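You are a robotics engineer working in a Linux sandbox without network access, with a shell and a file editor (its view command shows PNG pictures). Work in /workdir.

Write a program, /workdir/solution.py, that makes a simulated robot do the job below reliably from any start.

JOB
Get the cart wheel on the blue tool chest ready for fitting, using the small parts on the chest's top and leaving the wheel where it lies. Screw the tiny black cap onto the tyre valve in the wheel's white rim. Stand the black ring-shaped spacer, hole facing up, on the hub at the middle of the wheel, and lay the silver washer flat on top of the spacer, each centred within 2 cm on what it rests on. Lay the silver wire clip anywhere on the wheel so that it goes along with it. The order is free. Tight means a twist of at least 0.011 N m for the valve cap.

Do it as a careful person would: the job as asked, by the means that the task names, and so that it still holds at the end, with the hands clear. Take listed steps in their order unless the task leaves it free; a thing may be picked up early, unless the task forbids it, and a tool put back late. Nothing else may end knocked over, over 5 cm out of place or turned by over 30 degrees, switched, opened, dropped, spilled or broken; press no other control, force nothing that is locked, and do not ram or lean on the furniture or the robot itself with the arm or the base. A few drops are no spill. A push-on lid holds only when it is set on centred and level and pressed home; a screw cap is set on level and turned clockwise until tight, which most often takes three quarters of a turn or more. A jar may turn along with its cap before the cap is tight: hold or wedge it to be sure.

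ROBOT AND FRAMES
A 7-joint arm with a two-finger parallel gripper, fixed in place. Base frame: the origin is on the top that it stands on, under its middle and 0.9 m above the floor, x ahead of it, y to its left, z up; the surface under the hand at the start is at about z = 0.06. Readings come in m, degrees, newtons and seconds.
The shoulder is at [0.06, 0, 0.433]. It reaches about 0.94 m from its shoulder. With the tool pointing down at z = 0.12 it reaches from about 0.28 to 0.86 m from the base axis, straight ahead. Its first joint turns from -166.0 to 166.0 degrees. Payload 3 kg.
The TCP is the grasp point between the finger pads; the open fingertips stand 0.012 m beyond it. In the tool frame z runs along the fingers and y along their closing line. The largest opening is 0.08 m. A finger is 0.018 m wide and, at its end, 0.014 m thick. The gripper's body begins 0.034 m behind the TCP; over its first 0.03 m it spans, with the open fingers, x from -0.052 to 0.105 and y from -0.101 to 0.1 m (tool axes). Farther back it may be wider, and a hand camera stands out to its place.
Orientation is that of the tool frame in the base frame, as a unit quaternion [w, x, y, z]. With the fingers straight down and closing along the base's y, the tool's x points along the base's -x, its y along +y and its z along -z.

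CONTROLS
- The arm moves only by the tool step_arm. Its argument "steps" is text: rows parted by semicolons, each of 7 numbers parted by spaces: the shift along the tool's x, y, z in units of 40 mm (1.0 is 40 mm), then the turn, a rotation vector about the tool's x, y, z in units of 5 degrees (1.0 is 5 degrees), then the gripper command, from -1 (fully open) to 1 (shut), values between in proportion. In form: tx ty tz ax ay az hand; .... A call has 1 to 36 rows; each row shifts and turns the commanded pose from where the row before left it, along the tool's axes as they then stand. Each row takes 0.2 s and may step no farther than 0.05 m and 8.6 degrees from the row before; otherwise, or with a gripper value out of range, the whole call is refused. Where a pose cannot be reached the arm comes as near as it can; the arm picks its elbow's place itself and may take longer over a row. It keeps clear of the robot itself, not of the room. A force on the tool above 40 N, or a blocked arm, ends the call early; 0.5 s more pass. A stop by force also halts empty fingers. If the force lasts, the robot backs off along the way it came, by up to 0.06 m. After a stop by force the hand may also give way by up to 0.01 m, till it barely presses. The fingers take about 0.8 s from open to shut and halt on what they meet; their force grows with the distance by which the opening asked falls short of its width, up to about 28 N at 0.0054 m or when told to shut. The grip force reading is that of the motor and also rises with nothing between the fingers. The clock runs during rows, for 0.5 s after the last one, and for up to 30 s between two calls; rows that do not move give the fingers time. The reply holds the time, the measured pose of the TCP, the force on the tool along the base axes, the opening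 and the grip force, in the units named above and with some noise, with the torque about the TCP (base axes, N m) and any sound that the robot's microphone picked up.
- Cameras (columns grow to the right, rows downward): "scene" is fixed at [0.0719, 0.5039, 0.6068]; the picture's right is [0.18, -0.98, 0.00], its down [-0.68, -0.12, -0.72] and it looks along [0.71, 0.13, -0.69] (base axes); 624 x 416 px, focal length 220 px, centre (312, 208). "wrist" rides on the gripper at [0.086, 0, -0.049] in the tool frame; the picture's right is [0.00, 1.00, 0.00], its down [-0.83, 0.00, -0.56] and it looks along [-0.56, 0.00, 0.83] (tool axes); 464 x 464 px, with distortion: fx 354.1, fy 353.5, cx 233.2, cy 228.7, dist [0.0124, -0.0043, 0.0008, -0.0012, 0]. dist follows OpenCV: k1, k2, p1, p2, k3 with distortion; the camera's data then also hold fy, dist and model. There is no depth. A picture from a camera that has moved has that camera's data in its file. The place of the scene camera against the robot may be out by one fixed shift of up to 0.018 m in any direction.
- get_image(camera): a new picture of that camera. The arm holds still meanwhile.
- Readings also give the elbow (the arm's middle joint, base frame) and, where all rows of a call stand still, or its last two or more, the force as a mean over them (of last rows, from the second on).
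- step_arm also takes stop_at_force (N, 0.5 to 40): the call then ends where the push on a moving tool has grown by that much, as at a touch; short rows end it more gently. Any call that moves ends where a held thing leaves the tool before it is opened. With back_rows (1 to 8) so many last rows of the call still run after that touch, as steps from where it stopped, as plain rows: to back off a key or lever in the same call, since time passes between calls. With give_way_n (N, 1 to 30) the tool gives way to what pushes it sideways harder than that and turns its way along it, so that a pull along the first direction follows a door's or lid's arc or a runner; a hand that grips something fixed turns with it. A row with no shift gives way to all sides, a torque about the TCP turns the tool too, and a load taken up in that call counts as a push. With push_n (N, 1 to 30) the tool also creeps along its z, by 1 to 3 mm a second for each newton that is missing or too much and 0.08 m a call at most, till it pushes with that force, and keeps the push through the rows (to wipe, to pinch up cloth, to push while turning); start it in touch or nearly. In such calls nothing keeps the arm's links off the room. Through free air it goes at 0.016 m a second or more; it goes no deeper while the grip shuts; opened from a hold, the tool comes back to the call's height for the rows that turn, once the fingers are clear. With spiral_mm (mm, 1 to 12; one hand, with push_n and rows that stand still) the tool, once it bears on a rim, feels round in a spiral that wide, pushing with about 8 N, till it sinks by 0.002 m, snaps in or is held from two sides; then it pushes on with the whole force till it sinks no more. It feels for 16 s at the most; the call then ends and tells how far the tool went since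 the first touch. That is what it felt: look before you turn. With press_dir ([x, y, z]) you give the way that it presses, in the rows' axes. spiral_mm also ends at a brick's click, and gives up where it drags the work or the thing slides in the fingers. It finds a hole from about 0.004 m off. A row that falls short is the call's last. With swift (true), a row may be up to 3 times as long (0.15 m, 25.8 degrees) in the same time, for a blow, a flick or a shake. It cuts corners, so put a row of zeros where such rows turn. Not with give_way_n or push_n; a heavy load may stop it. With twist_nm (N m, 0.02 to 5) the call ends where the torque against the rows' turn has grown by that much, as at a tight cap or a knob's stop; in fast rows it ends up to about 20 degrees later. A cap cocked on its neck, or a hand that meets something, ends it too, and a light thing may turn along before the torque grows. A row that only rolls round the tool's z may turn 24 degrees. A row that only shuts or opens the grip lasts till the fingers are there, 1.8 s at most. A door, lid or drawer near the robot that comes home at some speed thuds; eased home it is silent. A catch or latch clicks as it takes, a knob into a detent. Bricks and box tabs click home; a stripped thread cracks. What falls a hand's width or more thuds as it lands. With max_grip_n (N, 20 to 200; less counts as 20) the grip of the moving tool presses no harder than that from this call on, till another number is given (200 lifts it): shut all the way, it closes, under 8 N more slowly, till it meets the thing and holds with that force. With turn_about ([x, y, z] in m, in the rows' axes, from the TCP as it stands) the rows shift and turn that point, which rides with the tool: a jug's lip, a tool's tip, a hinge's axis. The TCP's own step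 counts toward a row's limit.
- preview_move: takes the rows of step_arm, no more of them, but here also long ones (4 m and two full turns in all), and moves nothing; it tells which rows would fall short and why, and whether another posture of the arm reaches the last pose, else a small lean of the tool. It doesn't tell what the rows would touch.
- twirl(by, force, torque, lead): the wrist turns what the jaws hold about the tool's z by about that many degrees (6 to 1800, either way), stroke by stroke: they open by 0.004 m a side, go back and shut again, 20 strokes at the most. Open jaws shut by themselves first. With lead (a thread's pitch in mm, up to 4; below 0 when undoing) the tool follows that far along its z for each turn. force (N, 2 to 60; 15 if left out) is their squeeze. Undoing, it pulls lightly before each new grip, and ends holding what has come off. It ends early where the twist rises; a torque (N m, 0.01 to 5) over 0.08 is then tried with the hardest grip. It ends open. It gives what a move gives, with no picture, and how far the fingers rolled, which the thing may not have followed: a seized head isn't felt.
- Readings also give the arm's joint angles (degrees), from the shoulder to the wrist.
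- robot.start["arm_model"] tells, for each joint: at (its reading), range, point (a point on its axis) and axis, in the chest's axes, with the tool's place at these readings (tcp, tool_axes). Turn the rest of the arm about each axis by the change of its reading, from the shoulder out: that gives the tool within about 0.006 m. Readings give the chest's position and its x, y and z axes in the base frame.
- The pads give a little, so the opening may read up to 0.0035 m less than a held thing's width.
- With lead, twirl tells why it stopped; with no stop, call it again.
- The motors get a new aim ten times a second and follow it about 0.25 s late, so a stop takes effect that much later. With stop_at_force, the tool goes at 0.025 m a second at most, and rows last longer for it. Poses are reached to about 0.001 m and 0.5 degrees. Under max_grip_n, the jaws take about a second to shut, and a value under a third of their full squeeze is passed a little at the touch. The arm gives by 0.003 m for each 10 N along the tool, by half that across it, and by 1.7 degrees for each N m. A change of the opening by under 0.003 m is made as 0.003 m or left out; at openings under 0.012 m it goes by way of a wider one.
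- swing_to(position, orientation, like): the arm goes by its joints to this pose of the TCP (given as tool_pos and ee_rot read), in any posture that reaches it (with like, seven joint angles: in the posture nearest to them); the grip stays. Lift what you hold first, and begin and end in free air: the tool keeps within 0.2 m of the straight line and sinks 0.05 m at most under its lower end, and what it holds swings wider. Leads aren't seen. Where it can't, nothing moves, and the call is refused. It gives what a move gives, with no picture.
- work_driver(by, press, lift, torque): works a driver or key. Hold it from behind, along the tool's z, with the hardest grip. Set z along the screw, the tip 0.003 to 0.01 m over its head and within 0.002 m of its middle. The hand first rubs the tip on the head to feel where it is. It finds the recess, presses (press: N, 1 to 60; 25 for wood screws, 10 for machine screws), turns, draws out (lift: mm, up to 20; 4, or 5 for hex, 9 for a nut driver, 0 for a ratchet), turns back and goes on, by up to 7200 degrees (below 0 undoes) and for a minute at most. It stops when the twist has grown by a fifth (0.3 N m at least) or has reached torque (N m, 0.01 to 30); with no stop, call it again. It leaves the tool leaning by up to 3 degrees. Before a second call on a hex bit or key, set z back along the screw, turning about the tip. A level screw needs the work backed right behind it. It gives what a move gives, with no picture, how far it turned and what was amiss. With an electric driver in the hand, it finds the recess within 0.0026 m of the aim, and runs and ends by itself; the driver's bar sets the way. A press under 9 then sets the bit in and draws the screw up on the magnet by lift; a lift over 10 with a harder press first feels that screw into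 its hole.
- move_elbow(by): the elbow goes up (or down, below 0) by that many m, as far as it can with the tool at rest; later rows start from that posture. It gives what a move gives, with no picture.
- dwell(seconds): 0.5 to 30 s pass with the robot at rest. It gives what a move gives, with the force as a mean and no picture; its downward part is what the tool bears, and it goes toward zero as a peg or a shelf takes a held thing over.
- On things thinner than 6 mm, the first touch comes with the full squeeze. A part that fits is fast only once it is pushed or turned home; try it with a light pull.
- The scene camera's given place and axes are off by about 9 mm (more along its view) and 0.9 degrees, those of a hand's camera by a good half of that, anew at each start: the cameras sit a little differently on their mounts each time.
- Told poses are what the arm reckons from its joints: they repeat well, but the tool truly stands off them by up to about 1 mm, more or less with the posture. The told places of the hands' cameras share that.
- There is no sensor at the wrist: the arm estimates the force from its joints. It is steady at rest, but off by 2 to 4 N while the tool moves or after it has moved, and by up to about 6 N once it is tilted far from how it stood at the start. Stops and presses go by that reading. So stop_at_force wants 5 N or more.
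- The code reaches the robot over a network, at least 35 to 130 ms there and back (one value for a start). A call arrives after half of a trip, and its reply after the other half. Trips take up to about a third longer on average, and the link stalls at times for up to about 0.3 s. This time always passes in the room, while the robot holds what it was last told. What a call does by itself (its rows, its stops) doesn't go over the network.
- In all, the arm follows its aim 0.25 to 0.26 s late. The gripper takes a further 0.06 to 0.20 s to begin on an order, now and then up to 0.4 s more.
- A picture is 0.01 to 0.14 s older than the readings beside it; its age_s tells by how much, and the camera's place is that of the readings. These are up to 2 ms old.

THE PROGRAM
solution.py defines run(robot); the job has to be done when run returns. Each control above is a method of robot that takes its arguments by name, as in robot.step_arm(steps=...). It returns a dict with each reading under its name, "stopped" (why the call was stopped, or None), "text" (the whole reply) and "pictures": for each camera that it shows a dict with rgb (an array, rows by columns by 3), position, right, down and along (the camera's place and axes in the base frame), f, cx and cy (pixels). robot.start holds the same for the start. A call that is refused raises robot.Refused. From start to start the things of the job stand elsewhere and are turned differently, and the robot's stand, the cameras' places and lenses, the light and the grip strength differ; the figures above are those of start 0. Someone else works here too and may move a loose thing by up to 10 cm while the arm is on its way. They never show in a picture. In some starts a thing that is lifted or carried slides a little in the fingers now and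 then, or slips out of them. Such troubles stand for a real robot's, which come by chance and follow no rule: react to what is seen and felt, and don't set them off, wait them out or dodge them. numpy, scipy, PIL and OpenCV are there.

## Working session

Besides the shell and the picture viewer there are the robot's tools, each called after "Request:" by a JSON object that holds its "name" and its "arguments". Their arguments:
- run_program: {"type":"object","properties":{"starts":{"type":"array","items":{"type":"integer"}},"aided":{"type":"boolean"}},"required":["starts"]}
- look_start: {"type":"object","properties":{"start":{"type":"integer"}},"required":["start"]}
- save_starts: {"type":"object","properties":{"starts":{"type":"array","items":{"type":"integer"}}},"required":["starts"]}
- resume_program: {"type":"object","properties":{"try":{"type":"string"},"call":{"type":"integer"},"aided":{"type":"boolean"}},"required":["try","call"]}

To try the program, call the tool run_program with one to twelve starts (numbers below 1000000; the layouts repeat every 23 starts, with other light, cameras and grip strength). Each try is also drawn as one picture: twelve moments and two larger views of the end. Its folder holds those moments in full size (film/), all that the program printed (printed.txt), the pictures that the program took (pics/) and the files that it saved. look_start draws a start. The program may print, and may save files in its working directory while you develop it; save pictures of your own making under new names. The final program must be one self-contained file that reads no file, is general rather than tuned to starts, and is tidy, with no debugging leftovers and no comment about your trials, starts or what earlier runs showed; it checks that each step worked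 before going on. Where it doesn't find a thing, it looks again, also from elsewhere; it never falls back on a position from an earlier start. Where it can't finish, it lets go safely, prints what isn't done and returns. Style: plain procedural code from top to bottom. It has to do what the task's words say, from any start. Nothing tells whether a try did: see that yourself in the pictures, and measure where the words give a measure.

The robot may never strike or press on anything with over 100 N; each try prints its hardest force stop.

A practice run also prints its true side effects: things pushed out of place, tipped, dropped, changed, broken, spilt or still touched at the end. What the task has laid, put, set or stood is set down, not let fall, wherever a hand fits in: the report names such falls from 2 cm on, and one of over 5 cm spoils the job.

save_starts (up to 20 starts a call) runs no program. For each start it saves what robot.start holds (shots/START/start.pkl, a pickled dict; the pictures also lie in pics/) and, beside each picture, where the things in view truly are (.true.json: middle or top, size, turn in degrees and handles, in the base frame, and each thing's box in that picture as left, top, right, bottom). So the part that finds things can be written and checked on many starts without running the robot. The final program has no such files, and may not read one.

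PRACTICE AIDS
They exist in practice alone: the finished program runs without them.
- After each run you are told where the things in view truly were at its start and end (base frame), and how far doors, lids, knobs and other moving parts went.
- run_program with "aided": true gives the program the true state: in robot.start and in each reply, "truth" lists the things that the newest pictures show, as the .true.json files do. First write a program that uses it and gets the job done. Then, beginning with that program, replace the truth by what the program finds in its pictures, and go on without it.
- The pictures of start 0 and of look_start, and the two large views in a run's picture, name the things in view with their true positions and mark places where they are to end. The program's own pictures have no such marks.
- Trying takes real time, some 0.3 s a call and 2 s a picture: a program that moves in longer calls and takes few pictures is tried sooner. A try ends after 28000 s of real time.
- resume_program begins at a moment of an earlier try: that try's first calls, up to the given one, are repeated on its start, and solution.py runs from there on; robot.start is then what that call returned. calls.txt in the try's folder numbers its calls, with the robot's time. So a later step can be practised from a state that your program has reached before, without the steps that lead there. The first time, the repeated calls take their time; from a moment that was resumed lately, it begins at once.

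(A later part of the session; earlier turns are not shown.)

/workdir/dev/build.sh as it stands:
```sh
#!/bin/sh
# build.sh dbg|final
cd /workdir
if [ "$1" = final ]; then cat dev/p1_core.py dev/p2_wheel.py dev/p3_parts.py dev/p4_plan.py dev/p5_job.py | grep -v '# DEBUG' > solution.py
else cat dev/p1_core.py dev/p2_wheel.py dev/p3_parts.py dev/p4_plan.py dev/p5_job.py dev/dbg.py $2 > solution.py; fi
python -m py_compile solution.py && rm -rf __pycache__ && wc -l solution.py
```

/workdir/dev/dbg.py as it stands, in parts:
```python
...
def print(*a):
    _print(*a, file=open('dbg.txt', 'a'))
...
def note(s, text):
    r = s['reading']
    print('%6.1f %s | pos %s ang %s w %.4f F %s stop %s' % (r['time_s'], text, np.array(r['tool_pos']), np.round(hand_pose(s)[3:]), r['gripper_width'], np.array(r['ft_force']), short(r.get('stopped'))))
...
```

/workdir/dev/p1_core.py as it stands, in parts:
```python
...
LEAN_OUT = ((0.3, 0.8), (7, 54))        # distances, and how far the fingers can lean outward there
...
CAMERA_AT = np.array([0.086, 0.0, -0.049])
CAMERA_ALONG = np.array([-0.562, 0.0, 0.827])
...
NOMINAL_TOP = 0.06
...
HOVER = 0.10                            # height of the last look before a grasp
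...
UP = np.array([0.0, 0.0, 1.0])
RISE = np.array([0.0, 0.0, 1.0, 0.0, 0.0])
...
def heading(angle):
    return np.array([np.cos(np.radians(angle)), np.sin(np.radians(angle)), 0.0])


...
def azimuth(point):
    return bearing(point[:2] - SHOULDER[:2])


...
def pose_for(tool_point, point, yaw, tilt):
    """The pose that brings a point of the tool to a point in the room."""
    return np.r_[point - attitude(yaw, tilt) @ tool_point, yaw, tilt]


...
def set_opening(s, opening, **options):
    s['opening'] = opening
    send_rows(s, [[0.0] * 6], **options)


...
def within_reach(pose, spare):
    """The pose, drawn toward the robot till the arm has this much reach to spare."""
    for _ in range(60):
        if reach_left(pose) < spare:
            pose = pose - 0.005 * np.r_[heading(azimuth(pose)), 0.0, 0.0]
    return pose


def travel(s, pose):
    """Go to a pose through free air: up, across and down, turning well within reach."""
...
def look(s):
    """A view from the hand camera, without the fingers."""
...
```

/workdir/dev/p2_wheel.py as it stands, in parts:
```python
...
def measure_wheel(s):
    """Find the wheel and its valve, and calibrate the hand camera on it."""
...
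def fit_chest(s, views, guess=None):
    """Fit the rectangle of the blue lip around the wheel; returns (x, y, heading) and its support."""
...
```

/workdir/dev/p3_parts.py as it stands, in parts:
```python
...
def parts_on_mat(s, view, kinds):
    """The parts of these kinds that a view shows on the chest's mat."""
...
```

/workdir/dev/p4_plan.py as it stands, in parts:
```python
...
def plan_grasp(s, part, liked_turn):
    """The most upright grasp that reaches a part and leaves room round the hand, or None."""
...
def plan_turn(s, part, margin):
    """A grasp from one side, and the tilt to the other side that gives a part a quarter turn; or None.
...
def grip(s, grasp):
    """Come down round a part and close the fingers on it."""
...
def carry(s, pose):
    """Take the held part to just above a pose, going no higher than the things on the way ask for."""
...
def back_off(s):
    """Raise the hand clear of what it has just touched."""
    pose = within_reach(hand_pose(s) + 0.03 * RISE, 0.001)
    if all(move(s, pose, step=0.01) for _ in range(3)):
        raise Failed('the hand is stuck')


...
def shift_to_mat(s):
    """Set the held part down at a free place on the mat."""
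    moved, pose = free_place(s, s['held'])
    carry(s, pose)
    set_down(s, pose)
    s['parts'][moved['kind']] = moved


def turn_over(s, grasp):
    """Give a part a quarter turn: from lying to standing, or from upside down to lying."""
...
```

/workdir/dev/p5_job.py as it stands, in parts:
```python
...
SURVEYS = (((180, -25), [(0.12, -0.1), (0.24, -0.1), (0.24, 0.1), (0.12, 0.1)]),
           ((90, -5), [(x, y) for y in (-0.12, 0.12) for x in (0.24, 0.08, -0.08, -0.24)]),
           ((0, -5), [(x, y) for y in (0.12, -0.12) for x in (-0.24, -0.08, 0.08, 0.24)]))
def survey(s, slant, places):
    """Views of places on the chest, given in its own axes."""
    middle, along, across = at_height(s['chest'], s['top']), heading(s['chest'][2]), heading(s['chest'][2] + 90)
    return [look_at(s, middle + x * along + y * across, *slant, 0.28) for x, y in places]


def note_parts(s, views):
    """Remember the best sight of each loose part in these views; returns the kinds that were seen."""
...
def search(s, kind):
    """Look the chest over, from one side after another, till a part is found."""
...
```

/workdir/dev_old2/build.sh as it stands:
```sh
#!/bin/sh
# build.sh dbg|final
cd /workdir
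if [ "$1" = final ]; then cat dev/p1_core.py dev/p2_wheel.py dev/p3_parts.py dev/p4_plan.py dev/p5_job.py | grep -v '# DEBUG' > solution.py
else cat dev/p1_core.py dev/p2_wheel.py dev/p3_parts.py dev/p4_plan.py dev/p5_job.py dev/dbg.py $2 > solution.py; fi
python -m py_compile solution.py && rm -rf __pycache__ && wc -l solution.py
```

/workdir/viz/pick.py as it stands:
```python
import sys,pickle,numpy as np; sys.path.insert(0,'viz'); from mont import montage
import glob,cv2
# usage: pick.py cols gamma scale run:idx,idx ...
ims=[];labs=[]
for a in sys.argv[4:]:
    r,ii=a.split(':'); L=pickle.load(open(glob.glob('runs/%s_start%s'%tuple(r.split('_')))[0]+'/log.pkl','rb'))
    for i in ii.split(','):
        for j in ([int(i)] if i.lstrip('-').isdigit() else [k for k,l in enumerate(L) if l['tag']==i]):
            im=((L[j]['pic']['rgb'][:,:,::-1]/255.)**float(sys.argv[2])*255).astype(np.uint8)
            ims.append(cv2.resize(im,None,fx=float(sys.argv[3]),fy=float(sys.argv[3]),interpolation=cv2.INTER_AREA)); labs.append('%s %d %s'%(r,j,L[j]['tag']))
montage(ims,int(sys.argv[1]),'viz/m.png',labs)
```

Request:
{"name": "run_program", "arguments": {"starts": [30,34,27,28], "aided": true}}

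```text
start 30: the program ran to its end; ended at 394 s after 157 calls; force stops 0; side effects: spacer tipped; axle washer is still touched; picture: runs/018_start30/film.png
truly, at the start (base frame, m): cart wheel middle [0.513, 0.288, 0.103], turned 47.0 degrees; wheel spacer middle [0.537, 0.55, 0.071], turned -46.0 degrees; axle washer middle [0.671, 0.576, 0.061], turned 37.0 degrees; axle clip middle [0.707, 0.405, 0.061], turned 135.0 degrees
truly, at the end (base frame, m): cart wheel middle [0.513, 0.288, 0.103], turned 47.0 degrees; axle washer middle [0.675, 0.579, 0.061], turned 20.0 degrees; top tool chest drawer middle [0.467, 0.452, -0.03], slid to 0.0 (shut 0.0, open 0.375); second tool chest drawer middle [0.467, 0.452, -0.126], slid to 0.0 (shut 0.0, open 0.375); third tool chest drawer middle [0.467, 0.452, -0.223], slid to 0.0 (shut 0.0, open 0.375)
truly, parts that move: top tool chest drawer slides from 0 (shut) to 375 (open) mm: 0 at the start, 0 to 0 on the way, 0 at the end; second tool chest drawer slides from 0 (shut) to 375 (open) mm: 0 at the start, 0 to 0 on the way, 0 at the end; third tool chest drawer slides from 0 (shut) to 375 (open) mm: 0 at the start, 0 to 0 on the way, 0 at the end; fourth tool chest drawer slides from 0 (shut) to 375 (open) mm: 0 at the start, 0 to 0 on the way, 0 at the end
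EXCEPTION KeyError: 'spacer'

start 34: the program ran to its end; ended at 260 s after 96 calls; force stops 0; side effects: none; picture: runs/018_start34/film.png
truly, at the start (base frame, m): cart wheel middle [0.402, 0.286, 0.103], turned 63.0 degrees; wheel spacer middle [0.627, 0.549, 0.071], turned 159.0 degrees; axle washer middle [0.666, 0.512, 0.061], turned 42.0 degrees; axle clip middle [0.707, 0.405, 0.061], turned 135.0 degrees; top tool chest drawer middle [0.467, 0.452, -0.03], slid to 0.0 (shut 0.0, open 0.375)
truly, at the end (base frame, m): cart wheel middle [0.402, 0.286, 0.103], turned 63.0 degrees; wheel spacer middle [0.403, 0.285, 0.154], turned 157.0 degrees; axle washer middle [0.402, 0.285, 0.166], turned 43.0 degrees; axle clip middle [0.517, 0.326, 0.146], turned 21.0 degrees; valve cap middle [0.426, 0.332, 0.132], turned 130.0 degrees; top tool chest drawer middle [0.467, 0.452, -0.03], slid to 0.0 (shut 0.0, open 0.375)
truly, parts that move: top tool chest drawer slides from 0 (shut) to 375 (open) mm: 0 at the start, 0 to 0 on the way, 0 at the end; second tool chest drawer slides from 0 (shut) to 375 (open) mm: 0 at the start, 0 to 0 on the way, 0 at the end; third tool chest drawer slides from 0 (shut) to 375 (open) mm: 0 at the start, 0 to 0 on the way, 0 at the end; fourth tool chest drawer slides from 0 (shut) to 375 (open) mm: 0 at the start, 0 to 0 on the way, 0 at the end

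start 27: the program ran to its end; ended at 472 s after 190 calls; force stops 0; side effects: none; picture: runs/018_start27/film.png
truly, at the start (base frame, m): cart wheel middle [0.455, 0.207, 0.103], turned 70.0 degrees; wheel spacer middle [0.765, 0.256, 0.071], turned -48.0 degrees; axle washer middle [0.799, 0.146, 0.061], turned -7.0 degrees; axle clip middle [0.736, 0.037, 0.061], turned 90.0 degrees; valve cap middle [0.71, 0.29, 0.066], turned 90.0 degrees; top tool chest drawer middle [0.6, 0.24, -0.03], slid to 0.0 (shut 0.0, open 0.375)
truly, at the end (base frame, m): cart wheel middle [0.455, 0.207, 0.103], turned 70.0 degrees; wheel spacer middle [0.454, 0.206, 0.154], turned -48.0 degrees; axle washer middle [0.457, 0.207, 0.166], turned -14.0 degrees; axle clip middle [0.557, 0.141, 0.146], turned -32.0 degrees; valve cap middle [0.473, 0.256, 0.132], turned 84.0 degrees; top tool chest drawer middle [0.6, 0.24, -0.03], slid to 0.0 (shut 0.0, open 0.375)
truly, parts that move: top tool chest drawer slides from 0 (shut) to 375 (open) mm: 0 at the start, 0 to 0 on the way, 0 at the end; second tool chest drawer slides from 0 (shut) to 375 (open) mm: 0 at the start, 0 to 0 on the way, 0 at the end; third tool chest drawer slides from 0 (shut) to 375 (open) mm: 0 at the start, 0 to 0 on the way, 0 at the end; fourth tool chest drawer slides from 0 (shut) to 375 (open) mm: 0 at the start, 0 to 0 on the way, 0 at the end

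start 28: the program ran to its end; ended at 271 s after 95 calls; force stops 0; side effects: none; picture: runs/018_start28/film.png
truly, at the start (base frame, m): cart wheel middle [0.436, 0.327, 0.103], turned 140.0 degrees; wheel spacer middle [0.542, 0.548, 0.071], turned -33.0 degrees; axle washer middle [0.651, 0.561, 0.061], turned 41.0 degrees; axle clip middle [0.742, 0.441, 0.061], turned 135.0 degrees; top tool chest drawer middle [0.502, 0.488, -0.03], slid to 0.0 (shut 0.0, open 0.375); valve cap middle [0.544, 0.601, 0.066], turned 135.0 degrees
truly, at the end (base frame, m): cart wheel middle [0.436, 0.327, 0.103], turned 140.0 degrees; wheel spacer middle [0.436, 0.327, 0.154], turned -32.0 degrees; axle washer middle [0.441, 0.331, 0.166], turned 21.0 degrees; axle clip middle [0.553, 0.366, 0.146], turned 21.0 degrees; valve cap middle [0.396, 0.361, 0.132], turned 135.0 degrees; top tool chest drawer middle [0.502, 0.488, -0.03], slid to 0.0 (shut 0.0, open 0.375)
truly, parts that move: top tool chest drawer slides from 0 (shut) to 375 (open) mm: 0 at the start, 0 to 0 on the way, 0 at the end
```

```bash
cd /workdir
for k in 30 34 27 28; do echo == $k; grep -v 'measure_wheel\|survey\|find_wheel' runs/018_start$k/dbg.txt | cut -c1-190; done
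```

```text
== 30
LOOK 11 take t=36
  43.9 gripped | pos [0.5101 0.5663 0.0749] ang [151.   0.] w 0.0090 F [ 0.8 -1.1  0.1] stop None
LOOK 12 bring_to_wheel t=48 inhand [0.4 0.5 9.2] want [ 0.   0.  14.5] tilt 0
wheel check 24 24
  50.5 step_arm STOP row 8: touch {}
  50.5 touch -0.0003218395706488242 | pos [0.5493 0.3277 0.1479] ang [151.   0.] w 0.0088 F [ 0.7  1.1 -1. ] stop row 8: touch
  67.6 step_arm STOP row 10: it sank and bears again, or is held from two sides {'the tool went since the first touch': [-0.0013, -0.0009, -0.0052]}
  67.6 spiral [-0.0012 -0.0002 -0.0054] | pos [0.5479 0.3268 0.1428] ang [151.  -0.] w 0.0082 F [2.2 0.8 1.2] stop row 10: it sank and bears again, or is held from two sides
LOOK 13 seated t=68 inhand [0.5 0.7 8.8] want [ 0.   0.  14.5] tilt 0
 107.5 twirl 360.0 | pos [0.5488 0.3262 0.1446] ang [-27.  -0.] w 0.0151 F [ 0.6  0.6 -1.8] stop None
 146.7 twirl 360.0 | pos [0.5485 0.3267 0.1437] ang [-26.   0.] w 0.0151 F [ 0.8  0.8 -1. ] stop None
  186.8 twirl STOP the twist at the wrist rose to the torque asked for {'fingers rolled': 347.0}
 186.8 twirl 347.0 | pos [0.5489 0.3265 0.1435] ang [31.  0.] w 0.0151 F [-0.3  0.6  0. ] stop the twist at the wrist rose to the torque asked for
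LOOK 14 tight t=187
LOOK 15 run t=195
LOOK 16 take t=197
 205.2 gripped | pos [0.5378 0.5508 0.0749] ang [229.  -0.] w 0.0239 F [0.9 1.1 0.4] stop None
  208.2 step_arm STOP row 5: the held thing left the tool {}
 208.2 FAILED spacer a move was stopped in row 5: the held thing left the tool | pos [0.5297 0.459  0.1653] ang [229.   0.] w 0.0000 F [ 1.7 -0.1 -1.3] stop row 5: the held thing left the to
LOOK 17 failed t=208 inhand [ 34.3 -18.7  94.2] want [ 0.   0.  14.5] tilt 90
LOOK 18 run t=211
LOOK 19 run t=216
LOOK 20 take t=221
 282.5 FAILED spacer it was not found | pos [0.7111 0.415  0.2495] ang [33. -5.] w 0.0359 F [2.1 0.  1. ] stop None
LOOK 41 failed t=282
LOOK 42 run t=294
LOOK 43 run t=299
 361.8 FAILED spacer it was not found | pos [0.7117 0.4153 0.25  ] ang [33. -5.] w 0.0399 F [ 1.1  0.1 -0.8] stop None
LOOK 64 failed t=362
LOOK 65 run t=373
LOOK 66 run t=378
LOOK 67 take t=384
 394.0 gripped | pos [0.6729 0.5771 0.0752] ang [223. -24.] w 0.0265 F [ 0.7 -0.8  1.5] stop None
Traceback (most recent call last):
  File "solution.py", line 1027, in run
    _run(robot)
    ~~~~^^^^^^^
  File "solution.py", line 970, in run
    step(s)
    ~~~~^^^
  File "solution.py", line 937, in lay_washer
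    foot = s['parts']['spacer']['pos'] + HEIGHT['spacer'] * UP
           ~~~~~~~~~~^^^^^^^^^^
KeyError: 'spacer'

== 34
LOOK 11 take t=35
  42.4 gripped | pos [0.5103 0.5659 0.0752] ang [231.   0.] w 0.0094 F [ 0.6 -0.4  0.3] stop None
LOOK 12 bring_to_wheel t=46 inhand [-0.6 -0.3  9.1] want [ 0.   0.  14.5] tilt 0
wheel check 45 45
  48.2 step_arm STOP row 4: touch {}
  48.2 touch 0.0003914998563348815 | pos [0.4265 0.3319 0.1482] ang [231.  -0.] w 0.0092 F [0.8 0.4 1.3] stop row 4: touch
  53.4 step_arm STOP row 10: it sank and bears again, or is held from two sides {'the tool went since the first touch': [0.0001, 0.0002, -0.0003]}
  53.4 spiral [ 0.0002  0.0006 -0.0048] | pos [0.4261 0.332  0.143 ] ang [231.   0.] w 0.0083 F [ 1.7 -0.4  1.5] stop row 10: it sank and bears again, or is held from two sides
LOOK 13 seated t=53 inhand [-0.  -0.1  9. ] want [ 0.   0.  14.5] tilt 1
  85.5 twirl 360.0 | pos [0.4258 0.3313 0.1451] ang [52.  0.] w 0.0154 F [-0.1 -0.6 -0.3] stop None
 122.9 twirl 360.0 | pos [0.4257 0.3316 0.1443] ang [52.  0.] w 0.0154 F [ 0.2  0.1 -1. ] stop None
  166.8 twirl STOP the twist at the wrist rose to the torque asked for {'fingers rolled': 308.0}
 166.8 twirl 308.0 | pos [0.4259 0.3317 0.1434] ang [-52.   1.] w 0.0154 F [ 1.   1.8 -0.4] stop the twist at the wrist rose to the torque asked for
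LOOK 14 tight t=167
LOOK 15 run t=178
LOOK 16 take t=181
 188.5 gripped | pos [0.6271 0.549  0.0752] ang [224.  -4.] w 0.0225 F [-0.6 -0.2  0.7] stop None
LOOK 17 bring_to_wheel t=193 inhand [-0.3  0.   4.1] want [-1.   0.  15.1] tilt 0
wheel check 49 49
  195.6 step_arm STOP row 5: touch {}
 195.6 touch -0.0006058590356100568 | pos [0.4032 0.2854 0.1573] ang [224.  -4.] w 0.0223 F [ 0.  -0.4  1.4] stop row 5: touch
LOOK 18 run t=200
LOOK 19 take t=203
 213.6 gripped | pos [0.6677 0.5122 0.0731] ang [220.  -4.] w 0.0288 F [0.3 0.2 2.7] stop None
LOOK 20 bring_to_wheel t=217 inhand [-1.7 -0.1 11.9] want [-1.2  0.  13. ] tilt 0
wheel check 77 77
  219.4 step_arm STOP row 5: touch {}
 219.4 touch -0.0007058590356100458 | pos [0.4023 0.2858 0.1772] ang [220.  -4.] w 0.0288 F [-0.4 -0.2  0.8] stop row 5: touch
LOOK 21 run t=223
LOOK 22 take t=226
 236.3 gripped | pos [0.7066 0.4011 0.0727] ang [225.  -0.] w 0.0117 F [-0.3  0.   1.3] stop None
LOOK 23 bring_to_wheel t=241 inhand [ 3.  -1.3 11.2] want [ 0.   0.  12.5] tilt 90
wheel check 33 33
  243.2 step_arm STOP row 5: touch {}
 243.2 touch -0.0008085001436651251 | pos [0.5143 0.3278 0.1575] ang [111.  -0.] w 0.0117 F [-0.8  0.6  0.7] stop row 5: touch
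LOOK 24 run t=250
LOOK 25 run t=252
LOOK 26 run t=256
LOOK 27 run t=260
== 27
LOOK 11 take t=35
  42.2 gripped | pos [0.7119 0.2893 0.0747] ang [204.   0.] w 0.0083 F [-1.3  0.8  0.1] stop None
LOOK 12 bring_to_wheel t=46 inhand [-1.5 -0.9  8.8] want [ 0.   0.  14.5] tilt 0
wheel check 39 39
  48.0 step_arm STOP row 4: touch {}
  48.0 touch -0.0005953580617973631 | pos [0.4734 0.2547 0.1475] ang [204.   0.] w 0.0083 F [-1.1 -0.3  0.2] stop row 4: touch
  65.1 spiral [ 0.001   0.0002 -0.0055] | pos [0.4743 0.2558 0.1426] ang [204.   0.] w 0.0083 F [ 3.3 -0.9  3.9] stop None
LOOK 13 seated t=65 inhand [-1.1 -0.7  8.6] want [ 0.   0.  14.5] tilt 0
 112.6 twirl 360.0 | pos [0.4732 0.2554 0.1417] ang [25. -0.] w 0.0153 F [-0.6 -0.9 -0.7] stop None
 150.4 twirl 360.0 | pos [0.4735 0.2551 0.1406] ang [25.  0.] w 0.0153 F [-0.5 -0.2 -0.7] stop None
 214.3 twirl 355.0 | pos [0.4733 0.2555 0.1401] ang [30.  0.] w 0.0153 F [ 0.5 -0.8 -0.7] stop None
  225.0 twirl STOP the twist at the wrist rose to the torque asked for {'fingers rolled': 2.0}
 225.0 twirl 2.0 | pos [0.4733 0.2554 0.1401] ang [20.  0.] w 0.0155 F [-1.2 -0.1  0.6] stop the twist at the wrist rose to the torque asked for
LOOK 14 tight t=225
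LOOK 15 run t=233
LOOK 16 take t=236
 242.6 gripped | pos [0.7663 0.2556 0.0753] ang [200.  -0.] w 0.0223 F [-1.5 -0.2  0.2] stop None
LOOK 17 bring_to_wheel t=247 inhand [-1.  -0.6  4.2] want [ 0.   0.  14.5] tilt 0
wheel check 53 58
  249.6 step_arm STOP row 6: touch {}
 249.6 touch 0.00040464193820263783 | pos [0.4552 0.2059 0.158 ] ang [200.  -0.] w 0.0223 F [ 0.6 -0.5  1. ] stop row 6: touch
LOOK 18 run t=253
LOOK 19 take t=256
 266.3 gripped | pos [0.7996 0.1451 0.0725] ang [191.  -0.] w 0.0269 F [0.7 0.5 3.8] stop None
LOOK 20 bring_to_wheel t=270 inhand [ 1.2 -0.6 11.5] want [ 0.   0.  12.5] tilt 0
wheel check 75 75
  271.0 step_arm STOP row 5: the held thing left the tool {}
 271.0 FAILED washer it slipped from the fingers | pos [0.4555 0.2065 0.1793] ang [191.  -0.] w 0.0000 F [ 0.3 -1.1  0.2] stop row 5: the held thing left the tool
LOOK 21 failed t=271 inhand [ 1.5 -0.2 13.3] want [ 0.   0.  12.5] tilt 0
LOOK 22 run t=274
LOOK 23 run t=278
LOOK 24 take t=282
 337.5 FAILED washer it was not found | pos [0.7838 0.0178 0.2491] ang [ 1. -5.] w 0.0430 F [-0.6  0.3 -0.5] stop None
LOOK 45 failed t=338
LOOK 46 run t=350
LOOK 47 run t=355
 414.1 FAILED washer it was not found | pos [0.7834 0.0176 0.2493] ang [ 1. -5.] w 0.0399 F [-1.3 -1.6 -0.4] stop None
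LOOK 68 failed t=414
LOOK 69 run t=428
LOOK 70 run t=432
LOOK 71 take t=438
 447.6 gripped | pos [0.7338 0.0345 0.0724] ang [180.   0.] w 0.0116 F [-0.4  0.1  4. ] stop None
LOOK 72 bring_to_wheel t=452 inhand [ 2.1 -1.6 10.6] want [ 0.   0.  12.5] tilt 90
wheel check 37 37
  454.3 step_arm STOP row 7: touch {}
 454.3 touch -0.0009953580617973745 | pos [0.5575 0.1435 0.1576] ang [58. -0.] w 0.0116 F [-0.5 -1.3  0.9] stop row 7: touch
LOOK 73 run t=462
LOOK 74 run t=464
LOOK 75 run t=468
LOOK 76 run t=472
== 28
LOOK 11 take t=36
  44.3 gripped | pos [0.5453 0.6012 0.0748] ang [231.   0.] w 0.0096 F [ 0.9 -0.2  0.2] stop None
LOOK 12 bring_to_wheel t=48 inhand [0.  0.  8.2] want [ 0.   0.  14.5] tilt 0
wheel check 29 29
  51.4 step_arm STOP row 7: touch {}
  51.4 touch -0.005132168905509021 | pos [0.3971 0.3614 0.1427] ang [231.   0.] w 0.0092 F [ 1.4  0.7 -0.7] stop row 7: touch
  56.2 step_arm STOP row 10: it sank and bears again, or is held from two sides {'the tool went since the first touch': [0.0002, 0.0003, -0.0004]}
  56.2 spiral [ 0.0002  0.0007 -0.0055] | pos [0.3972 0.3617 0.1423] ang [231.  -0.] w 0.0084 F [ 2.3  0.9 -1.7] stop row 10: it sank and bears again, or is held from two sides
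LOOK 13 seated t=56 inhand [-1.3 -0.5  8.3] want [ 0.   0.  14.5] tilt 0
  87.9 twirl 360.0 | pos [0.3967 0.3607 0.1442] ang [52. -0.] w 0.0152 F [ 2.3  0.8 -0.1] stop None
 134.8 twirl 360.0 | pos [0.3965 0.3612 0.1432] ang [-69.  -0.] w 0.0152 F [-0.4  1.  -0.8] stop None
  178.2 twirl STOP the twist at the wrist rose to the torque asked for {'fingers rolled': 331.0}
 178.2 twirl 331.0 | pos [0.3964 0.3611 0.1429] ang [13. -1.] w 0.0152 F [ 0.1 -0.3 -0.2] stop the twist at the wrist rose to the torque asked for
LOOK 14 tight t=178
LOOK 15 run t=187
LOOK 16 take t=190
 197.9 gripped | pos [0.543  0.5482 0.0755] ang [229.  -0.] w 0.0236 F [ 0.1  0.9 -1.2] stop None
LOOK 17 bring_to_wheel t=202 inhand [0.1 0.3 4.5] want [ 0.   0.  14.5] tilt 0
wheel check 47 47
  204.6 step_arm STOP row 5: touch {}
 204.6 touch 0.0006678310944909782 | pos [0.4365 0.3277 0.158 ] ang [229.   0.] w 0.0236 F [-1.2 -1.   0.5] stop row 5: touch
LOOK 18 run t=209
LOOK 19 take t=212
 222.3 gripped | pos [0.653  0.5629 0.0741] ang [224. -12.] w 0.0268 F [ 0.7 -0.8 -0.3] stop None
LOOK 20 bring_to_wheel t=226 inhand [ 0.3 -0.1 13.7] want [-5.7  0.  13.2] tilt 0
wheel check 76 76
  228.3 step_arm STOP row 5: touch {}
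 228.3 touch -0.0007302191320414098 | pos [0.4388 0.3287 0.1782] ang [224. -12.] w 0.0268 F [ 1.1 -0.7  0.7] stop row 5: touch
LOOK 21 run t=233
LOOK 22 take t=236
 246.9 gripped | pos [0.7421 0.4386 0.0738] ang [224. -10.] w 0.0116 F [-0.5 -2.1  2.6] stop None
LOOK 23 bring_to_wheel t=251 inhand [-0.4 -1.9 12.7] want [-3.9  0.  13.4] tilt 90
wheel check 22 22
  254.2 step_arm STOP row 6: touch {}
 254.2 touch -0.0008050994171639736 | pos [0.5504 0.367  0.1589] ang [110. -10.] w 0.0116 F [ 0.8 -0.4 -0.8] stop row 6: touch
LOOK 24 run t=261
LOOK 25 run t=263
LOOK 26 run t=267
LOOK 27 run t=271
```

```bash
cd /workdir; python viz/pick.py 4 0.6 0.85 018_30:17,18,19,20 018_28:12,17,20,23 018_28:15,18,21,24
```

```text
(no output)
```

View /workdir/viz/m.png

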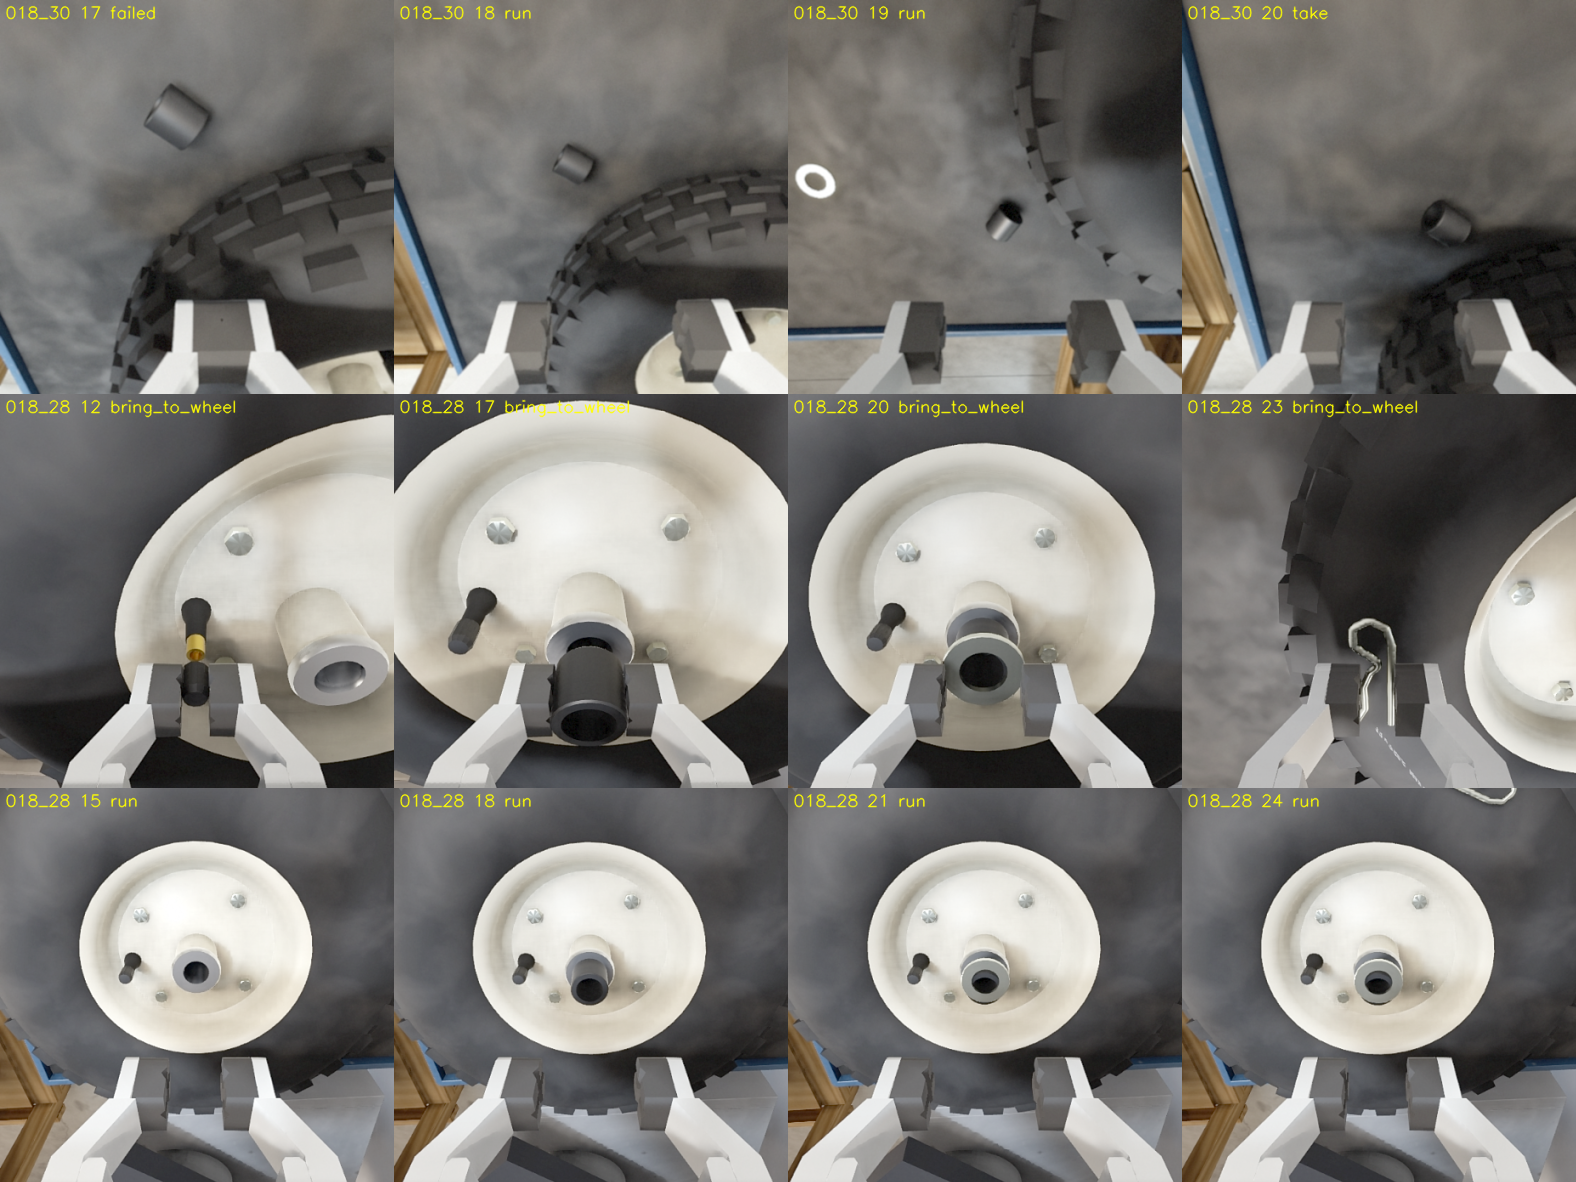

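```bash
cd /workdir; cat > dev/x3.py <<'EOF'


def shots(s, point, tag, poses=((180, -5, 0.2), (90, -5, 0.2), (0, -5, 0.2), (-80, -25, 0.28))):
    for turn, tilt, d in poses:
        pose = pose_for(CAMERA_AT + d * CAMERA_ALONG, point, azimuth(point) + turn, tilt)
        s['opening'] = 0.04
        travel(s, within_reach(pose, 0.015))
        look(s, tag)


def quarter(s, kind):
    turn = plan_turn(s, s['parts'][kind], 0.004)
    if turn is None:
        print('no turn plan, shifting')
        g = plan_grasp(s, s['parts'][kind], 180)
        grip(s, g)
        g['part'] = dict(g['part'], stance='inverted' if g['part']['stance'] == 'upright' else g['part']['stance'])
        shift_to_mat(s)
        turn = plan_turn(s, s['parts'][kind], 0.004)
    print('turn', turn['pose'], turn['second'], turn['point'])
    turn_over(s, turn)


def drop_at(s, kind, radius, angle, height):
    g = plan_grasp(s, s['parts'][kind], 180)
    grip(s, g)
    p = s['wheel'] + radius * heading(s['valve_angle'] + angle) + height * UP
    tilt = g['pose'][4]
    yaw = azimuth(p) + (120 if abs(tilt) > 10 else float(np.clip(g['pose'][3] - azimuth(p), -60, 180)))
    carry(s, pose_for(g['point'], p, yaw, tilt))
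    set_opening(s, s['reading']['gripper_width'] + 0.009)
    s['held'] = None
    back_off(s)
    del s['parts'][kind]


def _run(robot):
    s = {'robot': robot, 'reading': robot.start, 'aim': None, 'opening': 0.08, 'mount': np.zeros(6),
         'top': NOMINAL_TOP, 'parts': {}, 'done': set(), 'held': None}
    views = measure_wheel(s)
    s['chest'] = fit_chest(s, [s['scene']] + views)[0]
    views = survey(s, *SURVEYS[0])
    s['chest'] = fit_chest(s, views, s['chest'])[0]
    note_parts(s, views)
    rng = np.random.default_rng(int(abs(s['mount'][0]) * 1e7))
    def fresh(kind):
        g = plan_grasp(s, s['parts'][kind], 180)
        travel(s, g['pose'] + HOVER * RISE)
        found = parts_on_mat(s, look(s, 'hover'), [kind])
        if kind in found: s['parts'][kind] = found[kind]
        else: search(s, kind)
    def attempt(f):
        try: f()
        except (Failed, KeyError, TypeError) as e:
            note(s, 'FAILED %r' % e); s['held'] = None; s['opening'] = 0.04; back_off(s)
    def cap():
        fresh('cap'); fresh('cap')
        quarter(s, 'cap'); shots(s, s['parts']['cap']['pos'], 'cap lying')
        s['parts']['cap']['angle'] += 0     # the end that was down goes up
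        quarter(s, 'cap'); shots(s, s['parts']['cap']['pos'], 'cap inverted')
        if rng.random() < 0.5: quarter(s, 'cap'); shots(s, s['parts']['cap']['pos'], 'cap lying')
        drop_at(s, 'cap', *[(0.045, 90, 0.085), (0.12, 90, 0.085)][int(rng.random() < 0.3)])
    def spacer():
        fresh('spacer'); fresh('spacer')
        quarter(s, 'spacer'); shots(s, s['parts']['spacer']['pos'], 'spacer lying')
        if rng.random() < 0.5: quarter(s, 'spacer'); shots(s, s['parts']['spacer']['pos'], 'spacer up')
        drop_at(s, 'spacer', *[(0.045, 180, 0.085), (0.12, 180, 0.085)][int(rng.random() < 0.3)])
    def flat(kind, angle):
        fresh(kind); fresh(kind)
        drop_at(s, kind, *[(0.045, angle, 0.09), (0.1, angle, 0.09)][int(rng.random() < 0.3)])
    attempt(cap); attempt(spacer); attempt(lambda: flat('washer', 270)); attempt(lambda: flat('clip', 135))
    shots(s, s['wheel'] + 0.06 * UP, 'wheel', [(180, -15, 0.25), (90, -25, 0.25), (0, -34, 0.25), (0, -5, 0.2), (-90, -25, 0.25)])
EOF
dev/build.sh dbg dev/x3.py
```

```text
1103 solution.py
```

Request:
{"name": "run_program", "arguments": {"starts": [25,28,31,33,35,37], "aided": true}}

```text
start 25: the program ran to its end; ended at 117 s after 76 calls; force stops 0; side effects: axle clip was let fall 3 cm into its place; picture: runs/019_start25/film.png
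truly, at the start (base frame, m): cart wheel middle [0.438, 0.354, 0.103], turned 135.0 degrees; wheel spacer middle [0.523, 0.711, 0.071], turned 43.0 degrees; axle washer middle [0.677, 0.591, 0.061], turned 53.0 degrees; axle clip middle [0.671, 0.441, 0.061], turned 135.0 degrees; top tool chest drawer middle [0.432, 0.488, -0.03], slid to 0.0 (shut 0.0, open 0.375)
truly, at the end (base frame, m): cart wheel middle [0.438, 0.354, 0.103], turned 135.0 degrees; wheel spacer middle [0.522, 0.71, 0.071], turned 42.0 degrees; axle washer middle [0.474, 0.383, 0.108], turned 5.0 degrees; axle clip middle [0.44, 0.312, 0.108], turned 129.0 degrees; valve cap middle [0.474, 0.601, 0.066], turned 135.0 degrees; top tool chest drawer middle [0.432, 0.488, -0.03], slid to 0.0 (shut 0.0, open 0.375); second tool chest drawer middle [0.432, 0.488, -0.126], slid to 0.0 (shut 0.0, open 0.375)
truly, parts that move: top tool chest drawer slides from 0 (shut) to 375 (open) mm: 0 at the start, 0 to 0 on the way, 0 at the end; second tool chest drawer slides from 0 (shut) to 375 (open) mm: 0 at the start, 0 to 0 on the way, 0 at the end; third tool chest drawer slides from 0 (shut) to 375 (open) mm: 0 at the start, 0 to 0 on the way, 0 at the end; fourth tool chest drawer slides from 0 (shut) to 375 (open) mm: 0 at the start, 0 to 0 on the way, 0 at the end

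start 28: the program ran to its end; ended at 124 s after 76 calls; force stops 0; side effects: axle clip was let fall 3 cm into its place; picture: runs/019_start28/film.png
truly, at the start (base frame, m): cart wheel middle [0.436, 0.327, 0.103], turned 140.0 degrees; wheel spacer middle [0.542, 0.548, 0.071], turned -33.0 degrees; axle washer middle [0.651, 0.561, 0.061], turned 41.0 degrees; axle clip middle [0.742, 0.441, 0.061], turned 135.0 degrees; top tool chest drawer middle [0.502, 0.488, -0.03], slid to 0.0 (shut 0.0, open 0.375); valve cap middle [0.544, 0.601, 0.066], turned 135.0 degrees
truly, at the end (base frame, m): cart wheel middle [0.436, 0.327, 0.103], turned 140.0 degrees; wheel spacer middle [0.56, 0.492, 0.071], turned -32.0 degrees; axle washer middle [0.471, 0.359, 0.108], turned -41.0 degrees; axle clip middle [0.442, 0.286, 0.108], turned 127.0 degrees; top tool chest drawer middle [0.502, 0.488, -0.03], slid to 0.0 (shut 0.0, open 0.375); valve cap middle [0.544, 0.601, 0.066], turned 135.0 degrees
truly, parts that move: top tool chest drawer slides from 0 (shut) to 375 (open) mm: 0 at the start, 0 to 0 on the way, 0 at the end

start 31: the program ran to its end; ended at 267 s after 131 calls; force stops 0; side effects: valve cap tipped; spacer tipped; wheel spacer was let fall 4 cm into its place; axle clip was let fall 4 cm into its place; picture: runs/019_start31/film.png
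truly, at the start (base frame, m): cart wheel middle [0.452, 0.213, 0.103], turned 32.0 degrees; wheel spacer middle [0.611, 0.516, 0.071], turned -64.0 degrees; axle washer middle [0.672, 0.436, 0.061], turned 68.0 degrees; axle clip middle [0.707, 0.405, 0.061], turned 135.0 degrees
truly, at the end (base frame, m): cart wheel middle [0.452, 0.213, 0.103], turned 32.0 degrees; wheel spacer middle [0.415, 0.187, 0.118], turned -132.0 degrees; axle washer middle [0.481, 0.159, 0.108], turned 79.0 degrees; axle clip middle [0.41, 0.227, 0.108], turned 124.0 degrees; valve cap middle [0.43, 0.252, 0.113], turned -84.0 degrees; top tool chest drawer middle [0.467, 0.452, -0.03], slid to 0.0 (shut 0.0, open 0.375)
truly, parts that move: top tool chest drawer slides from 0 (shut) to 375 (open) mm: 0 at the start, 0 to 0 on the way, 0 at the end; second tool chest drawer slides from 0 (shut) to 375 (open) mm: 0 at the start, 0 to 0 on the way, 0 at the end; third tool chest drawer slides from 0 (shut) to 375 (open) mm: 0 at the start, 0 to 0 on the way, 0 at the end; fourth tool chest drawer slides from 0 (shut) to 375 (open) mm: 0 at the start, 0 to 0 on the way, 0 at the end

start 33: the program ran to its end; ended at 117 s after 78 calls; force stops 0; side effects: axle clip was let fall 4 cm into its place; picture: runs/019_start33/film.png
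truly, at the start (base frame, m): cart wheel middle [0.519, -0.082, 0.103], turned -2.0 degrees; wheel spacer middle [0.839, 0.033, 0.071], turned 166.0 degrees; valve cap middle [0.71, 0.04, 0.066], turned 90.0 degrees
truly, at the end (base frame, m): cart wheel middle [0.519, -0.082, 0.103], turned -2.0 degrees; wheel spacer middle [0.893, 0.071, 0.071], turned 165.0 degrees; axle washer middle [0.514, -0.142, 0.108], turned -6.0 degrees; axle clip middle [0.491, -0.048, 0.108], turned 83.0 degrees; valve cap middle [0.71, 0.04, 0.066], turned 82.0 degrees; top tool chest drawer middle [0.6, -0.01, -0.03], slid to 0.0 (shut 0.0, open 0.375); second tool chest drawer middle [0.6, -0.01, -0.126], slid to 0.0 (shut 0.0, open 0.375)
truly, parts that move: top tool chest drawer slides from 0 (shut) to 375 (open) mm: 0 at the start, 0 to 0 on the way, 0 at the end; second tool chest drawer slides from 0 (shut) to 375 (open) mm: 0 at the start, 0 to 0 on the way, 0 at the end; third tool chest drawer slides from 0 (shut) to 375 (open) mm: 0 at the start, 0 to 0 on the way, 0 at the end; fourth tool chest drawer slides from 0 (shut) to 375 (open) mm: 0 at the start, 0 to 0 on the way, 0 at the end

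start 35: the program ran to its end; ended at 118 s after 76 calls; force stops 0; side effects: axle clip was let fall 3 cm into its place; picture: runs/019_start35/film.png
truly, at the start (base frame, m): cart wheel middle [0.438, 0.354, 0.103], turned 135.0 degrees; wheel spacer middle [0.639, 0.596, 0.071], turned -168.0 degrees; axle washer middle [0.681, 0.523, 0.061], turned 23.0 degrees; axle clip middle [0.671, 0.441, 0.061], turned 135.0 degrees
truly, at the end (base frame, m): cart wheel middle [0.438, 0.354, 0.103], turned 135.0 degrees; wheel spacer middle [0.637, 0.596, 0.071], turned -167.0 degrees; axle washer middle [0.471, 0.386, 0.108], turned -40.0 degrees; axle clip middle [0.438, 0.312, 0.108], turned 129.0 degrees; top tool chest drawer middle [0.432, 0.488, -0.03], slid to 0.0 (shut 0.0, open 0.375)
truly, parts that move: top tool chest drawer slides from 0 (shut) to 375 (open) mm: 0 at the start, 0 to 0 on the way, 0 at the end

start 37: the program ran to its end; ended at 250 s after 126 calls; force stops 0; side effects: valve cap tipped; spacer tipped; axle clip was let fall 4 cm into its place; picture: runs/019_start37/film.png
truly, at the start (base frame, m): cart wheel middle [0.279, -0.398, 0.103], turned 18.0 degrees; wheel spacer middle [0.616, -0.527, 0.071], turned -14.0 degrees; axle washer middle [0.472, -0.574, 0.061], turned 43.0 degrees; valve cap middle [0.601, -0.474, 0.066], turned 45.0 degrees; top tool chest drawer middle [0.488, -0.432, -0.03], slid to 0.0 (shut 0.0, open 0.375)
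truly, at the end (base frame, m): cart wheel middle [0.279, -0.398, 0.103], turned 18.0 degrees; wheel spacer middle [0.165, -0.436, 0.156], turned -37.0 degrees; axle washer middle [0.441, -0.521, 0.061], turned 42.0 degrees; axle clip middle [0.242, -0.381, 0.108], turned 27.0 degrees; top tool chest drawer middle [0.488, -0.432, -0.03], slid to 0.0 (shut 0.0, open 0.375)
truly, parts that move: top tool chest drawer slides from 0 (shut) to 375 (open) mm: 0 at the start, 0 to 0 on the way, 0 at the end
```

```bash
cd /workdir; for k in 25 28 31 33 35 37; do echo == $k; grep -v 'measure_wheel\|survey\|find_wheel\|LOOK' runs/019_start$k/dbg.txt | cut -c1-170; done
```

```text
== 25
no turn plan, shifting
  43.0 gripped | pos [0.4748 0.6007 0.0743] ang [236.   0.] w 0.0092 F [-0.1 -1.2  2.4] stop None
  44.3 FAILED Failed('there is no free place for it on the chest') | pos [0.4748 0.6007 0.0743] ang [236.   0.] w 0.0090 F [-0.2 -1.2  2.2] stop None
no turn plan, shifting
  58.5 gripped | pos [0.5236 0.7089 0.0842] ang [237. -24.] w 0.0227 F [-1.9 -0.5  1.5] stop None
  59.8 FAILED Failed('there is no free place for it on the chest') | pos [0.5236 0.7089 0.0842] ang [237. -24.] w 0.0224 F [-1.9 -0.5  1.4] stop None
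  75.4 gripped | pos [0.6776 0.5902 0.0741] ang [223. -32.] w 0.0266 F [-1.3 -1.2  4.5] stop None
  96.2 gripped | pos [0.6706 0.4358 0.0718] ang [224.   0.] w 0.0118 F [ 0.  -1.2  1.3] stop None
== 28
no turn plan, shifting
  45.1 gripped | pos [0.5451 0.6009 0.0745] ang [231.  -0.] w 0.0096 F [-1.  -1.4 -0.4] stop None
  46.0 FAILED Failed('there is no free place for it on the chest') | pos [0.5451 0.6009 0.0744] ang [231.  -0.] w 0.0092 F [-1.  -1.3 -0.3] stop None
no turn plan, shifting
  60.8 gripped | pos [0.5605 0.4917 0.0763] ang [235.  10.] w 0.0240 F [1.5 0.1 0. ] stop None
  62.2 FAILED Failed('there is no free place for it on the chest') | pos [0.5605 0.4917 0.0763] ang [235.  10.] w 0.0240 F [1.4 0.4 0.3] stop None
  79.4 gripped | pos [0.6534 0.5623 0.0742] ang [223. -12.] w 0.0268 F [2.3 0.5 1.7] stop None
 101.4 gripped | pos [0.7424 0.4386 0.0739] ang [225. -10.] w 0.0116 F [-0.3  0.5  1.8] stop None
== 31
turn [  0.5134   0.5602   0.0762 -48.4154 -42.    ] 26 [-0.0015  0.      0.0125]
  53.3 gripped | pos [0.5136 0.5605 0.0751] ang [-48. -42.] w 0.0081 F [ 1.3 -1.1  0. ] stop None
  60.0 step_arm STOP row 5: touch {}
  60.0 touch 0.0010093378647673262 | pos [0.504  0.5704 0.0772] ang [-48.  26.] w 0.0081 F [-1.9  0.3  1.1] stop row 5: touch
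turn [  0.5124   0.5613   0.0762 -48.4154 -42.    ] 26 [-0.0034  0.      0.0125]
  93.2 gripped | pos [0.5122 0.5613 0.0764] ang [-48. -42.] w 0.0092 F [ 3.6 -1.3  1.3] stop None
  99.5 step_arm STOP row 5: touch {}
  99.5 touch 0.0030782571135342246 | pos [0.5027 0.5723 0.0797] ang [-49.  26.] w 0.0089 F [0.4 0.6 1.4] stop row 5: touch
 140.8 gripped | pos [0.5084 0.5652 0.074 ] ang [232.   0.] w 0.0085 F [ 0.4 -1.8  1.6] stop None
turn [  0.6058   0.5206   0.0766 138.1687 -48.    ] 32 [-0.      0.      0.0085]
 162.6 gripped | pos [0.6062 0.5198 0.0773] ang [138. -48.] w 0.0218 F [-0.5  0.3  0. ] stop None
  168.8 step_arm STOP row 7: touch {}
 168.8 touch -0.0005838086998567332 | pos [0.615  0.5127 0.0795] ang [138.  32.] w 0.0215 F [ 1.9 -1.   0.8] stop row 7: touch
 201.4 gripped | pos [0.6097 0.5161 0.0736] ang [138.   0.] w 0.0218 F [ 0.5 -0.1  1.5] stop None
 223.5 gripped | pos [0.6716 0.437  0.0722] ang [215.   0.] w 0.0281 F [-0.3 -0.7  3. ] stop None
 244.3 gripped | pos [0.7051 0.4017 0.0723] ang [225.  -0.] w 0.0115 F [-1.2 -0.2  0. ] stop None
== 33
no turn plan, shifting
  46.9 gripped | pos [0.7105 0.0397 0.0752] ang [204.   0.] w 0.0084 F [0.6 0.8 0.9] stop None
  47.7 FAILED Failed('there is no free place for it on the chest') | pos [0.7105 0.0397 0.0752] ang [204.   0.] w 0.0084 F [0.5 0.8 1.1] stop None
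no turn plan, shifting
  61.0 gripped | pos [0.8393 0.0333 0.0756] ang [183.   0.] w 0.0000 F [0.5 0.7 0.1] stop None
  61.0 FAILED Failed('the fingers missed it') | pos [0.8393 0.0333 0.0756] ang [183.   0.] w 0.0000 F [0.5 0.7 0.1] stop None
  75.6 gripped | pos [ 0.8087 -0.0814  0.0723] ang [174.   0.] w 0.0267 F [0.8 0.3 1.3] stop None
  95.7 gripped | pos [ 0.7337 -0.2153  0.0723] ang [180.   0.] w 0.0117 F [0.1 0.1 3.8] stop None
== 35
no turn plan, shifting
  46.0 gripped | pos [0.474  0.6024 0.0747] ang [236.  -0.] w 0.0092 F [-1.5  2.3  0.3] stop None
  47.3 FAILED Failed('there is no free place for it on the chest') | pos [0.474  0.6024 0.0747] ang [236.  -0.] w 0.0090 F [-1.5  2.3  0.3] stop None
no turn plan, shifting
  60.7 gripped | pos [0.6368 0.5978 0.0792] ang [226. -18.] w 0.0232 F [-0.6  2.4  1.5] stop None
  62.0 FAILED Failed('there is no free place for it on the chest') | pos [0.6369 0.5978 0.0792] ang [226. -18.] w 0.0228 F [-1.2  1.9  1.8] stop None
  77.1 gripped | pos [0.683 0.526 0.074] ang [220. -12.] w 0.0264 F [-0.8  1.5 -1.3] stop None
  97.6 gripped | pos [0.6702 0.4385 0.0723] ang [225.   0.] w 0.0116 F [-0.5  1.5 -0.6] stop None
== 37
turn [   0.5962   -0.479     0.0762 -141.2075  -42.    ] 26 [-0.0015  0.      0.0125]
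  54.0 gripped | pos [ 0.5955 -0.4795  0.0768] ang [-142.  -42.] w 0.0082 F [-0.6  2.3 -2.4] stop None
  60.1 step_arm STOP row 4: touch {}
  60.1 touch 0.002989828225665195 | pos [ 0.6077 -0.4703  0.0792] ang [-141.   26.] w 0.0082 F [3.2 1.2 1.7] stop row 4: touch
turn [   0.5973   -0.4782    0.0762 -141.2075  -42.    ] 26 [-0.0034  0.      0.0125]
  92.5 gripped | pos [ 0.5976 -0.4784  0.0754] ang [-141.  -42.] w 0.0094 F [-1.3  1.2 -1.9] stop None
  98.5 step_arm STOP row 5: touch {}
  98.5 touch 0.0016587474744321068 | pos [ 0.6083 -0.4691  0.0783] ang [-141.   26.] w 0.0090 F [ 0.8 -0.1  0.2] stop row 5: touch
turn [   0.5962   -0.479     0.0762 -141.2075  -42.    ] 26 [-0.0015  0.      0.0125]
 131.1 gripped | pos [ 0.5965 -0.4787  0.0776] ang [-141.  -42.] w 0.0000 F [-1.1  0.  -1.9] stop None
 131.1 FAILED Failed('the fingers missed it') | pos [ 0.5965 -0.4787  0.0776] ang [-141.  -42.] w 0.0000 F [-1.1  0.  -1.9] stop None
turn [  0.6199  -0.5225   0.0772  51.5586 -42.    ] 26 [-0.      0.      0.0085]
 154.5 gripped | pos [ 0.6194 -0.5233  0.0759] ang [ 52. -42.] w 0.0218 F [3.6 0.3 0.9] stop None
  160.5 step_arm STOP row 7: touch {}
 160.5 touch 0.0005653410848278362 | pos [ 0.6145 -0.53    0.0811] ang [52. 26.] w 0.0218 F [-0.8  0.6 -0.2] stop row 7: touch
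 192.8 gripped | pos [ 0.6161 -0.5268  0.0741] ang [52. -0.] w 0.0218 F [0.7 1.3 1.2] stop None
 214.2 gripped | pos [ 0.4731 -0.5744  0.0728] ang [126.   0.] w 0.0000 F [-0.9  2.3  3.3] stop None
 214.2 FAILED Failed('the fingers missed it') | pos [ 0.4731 -0.5744  0.0728] ang [126.   0.] w 0.0000 F [-0.9  2.3  3.3] stop None
 228.9 gripped | pos [ 0.4376 -0.6706  0.0726] ang [135.   0.] w 0.0113 F [-0.4  1.7 -0.3] stop None
```

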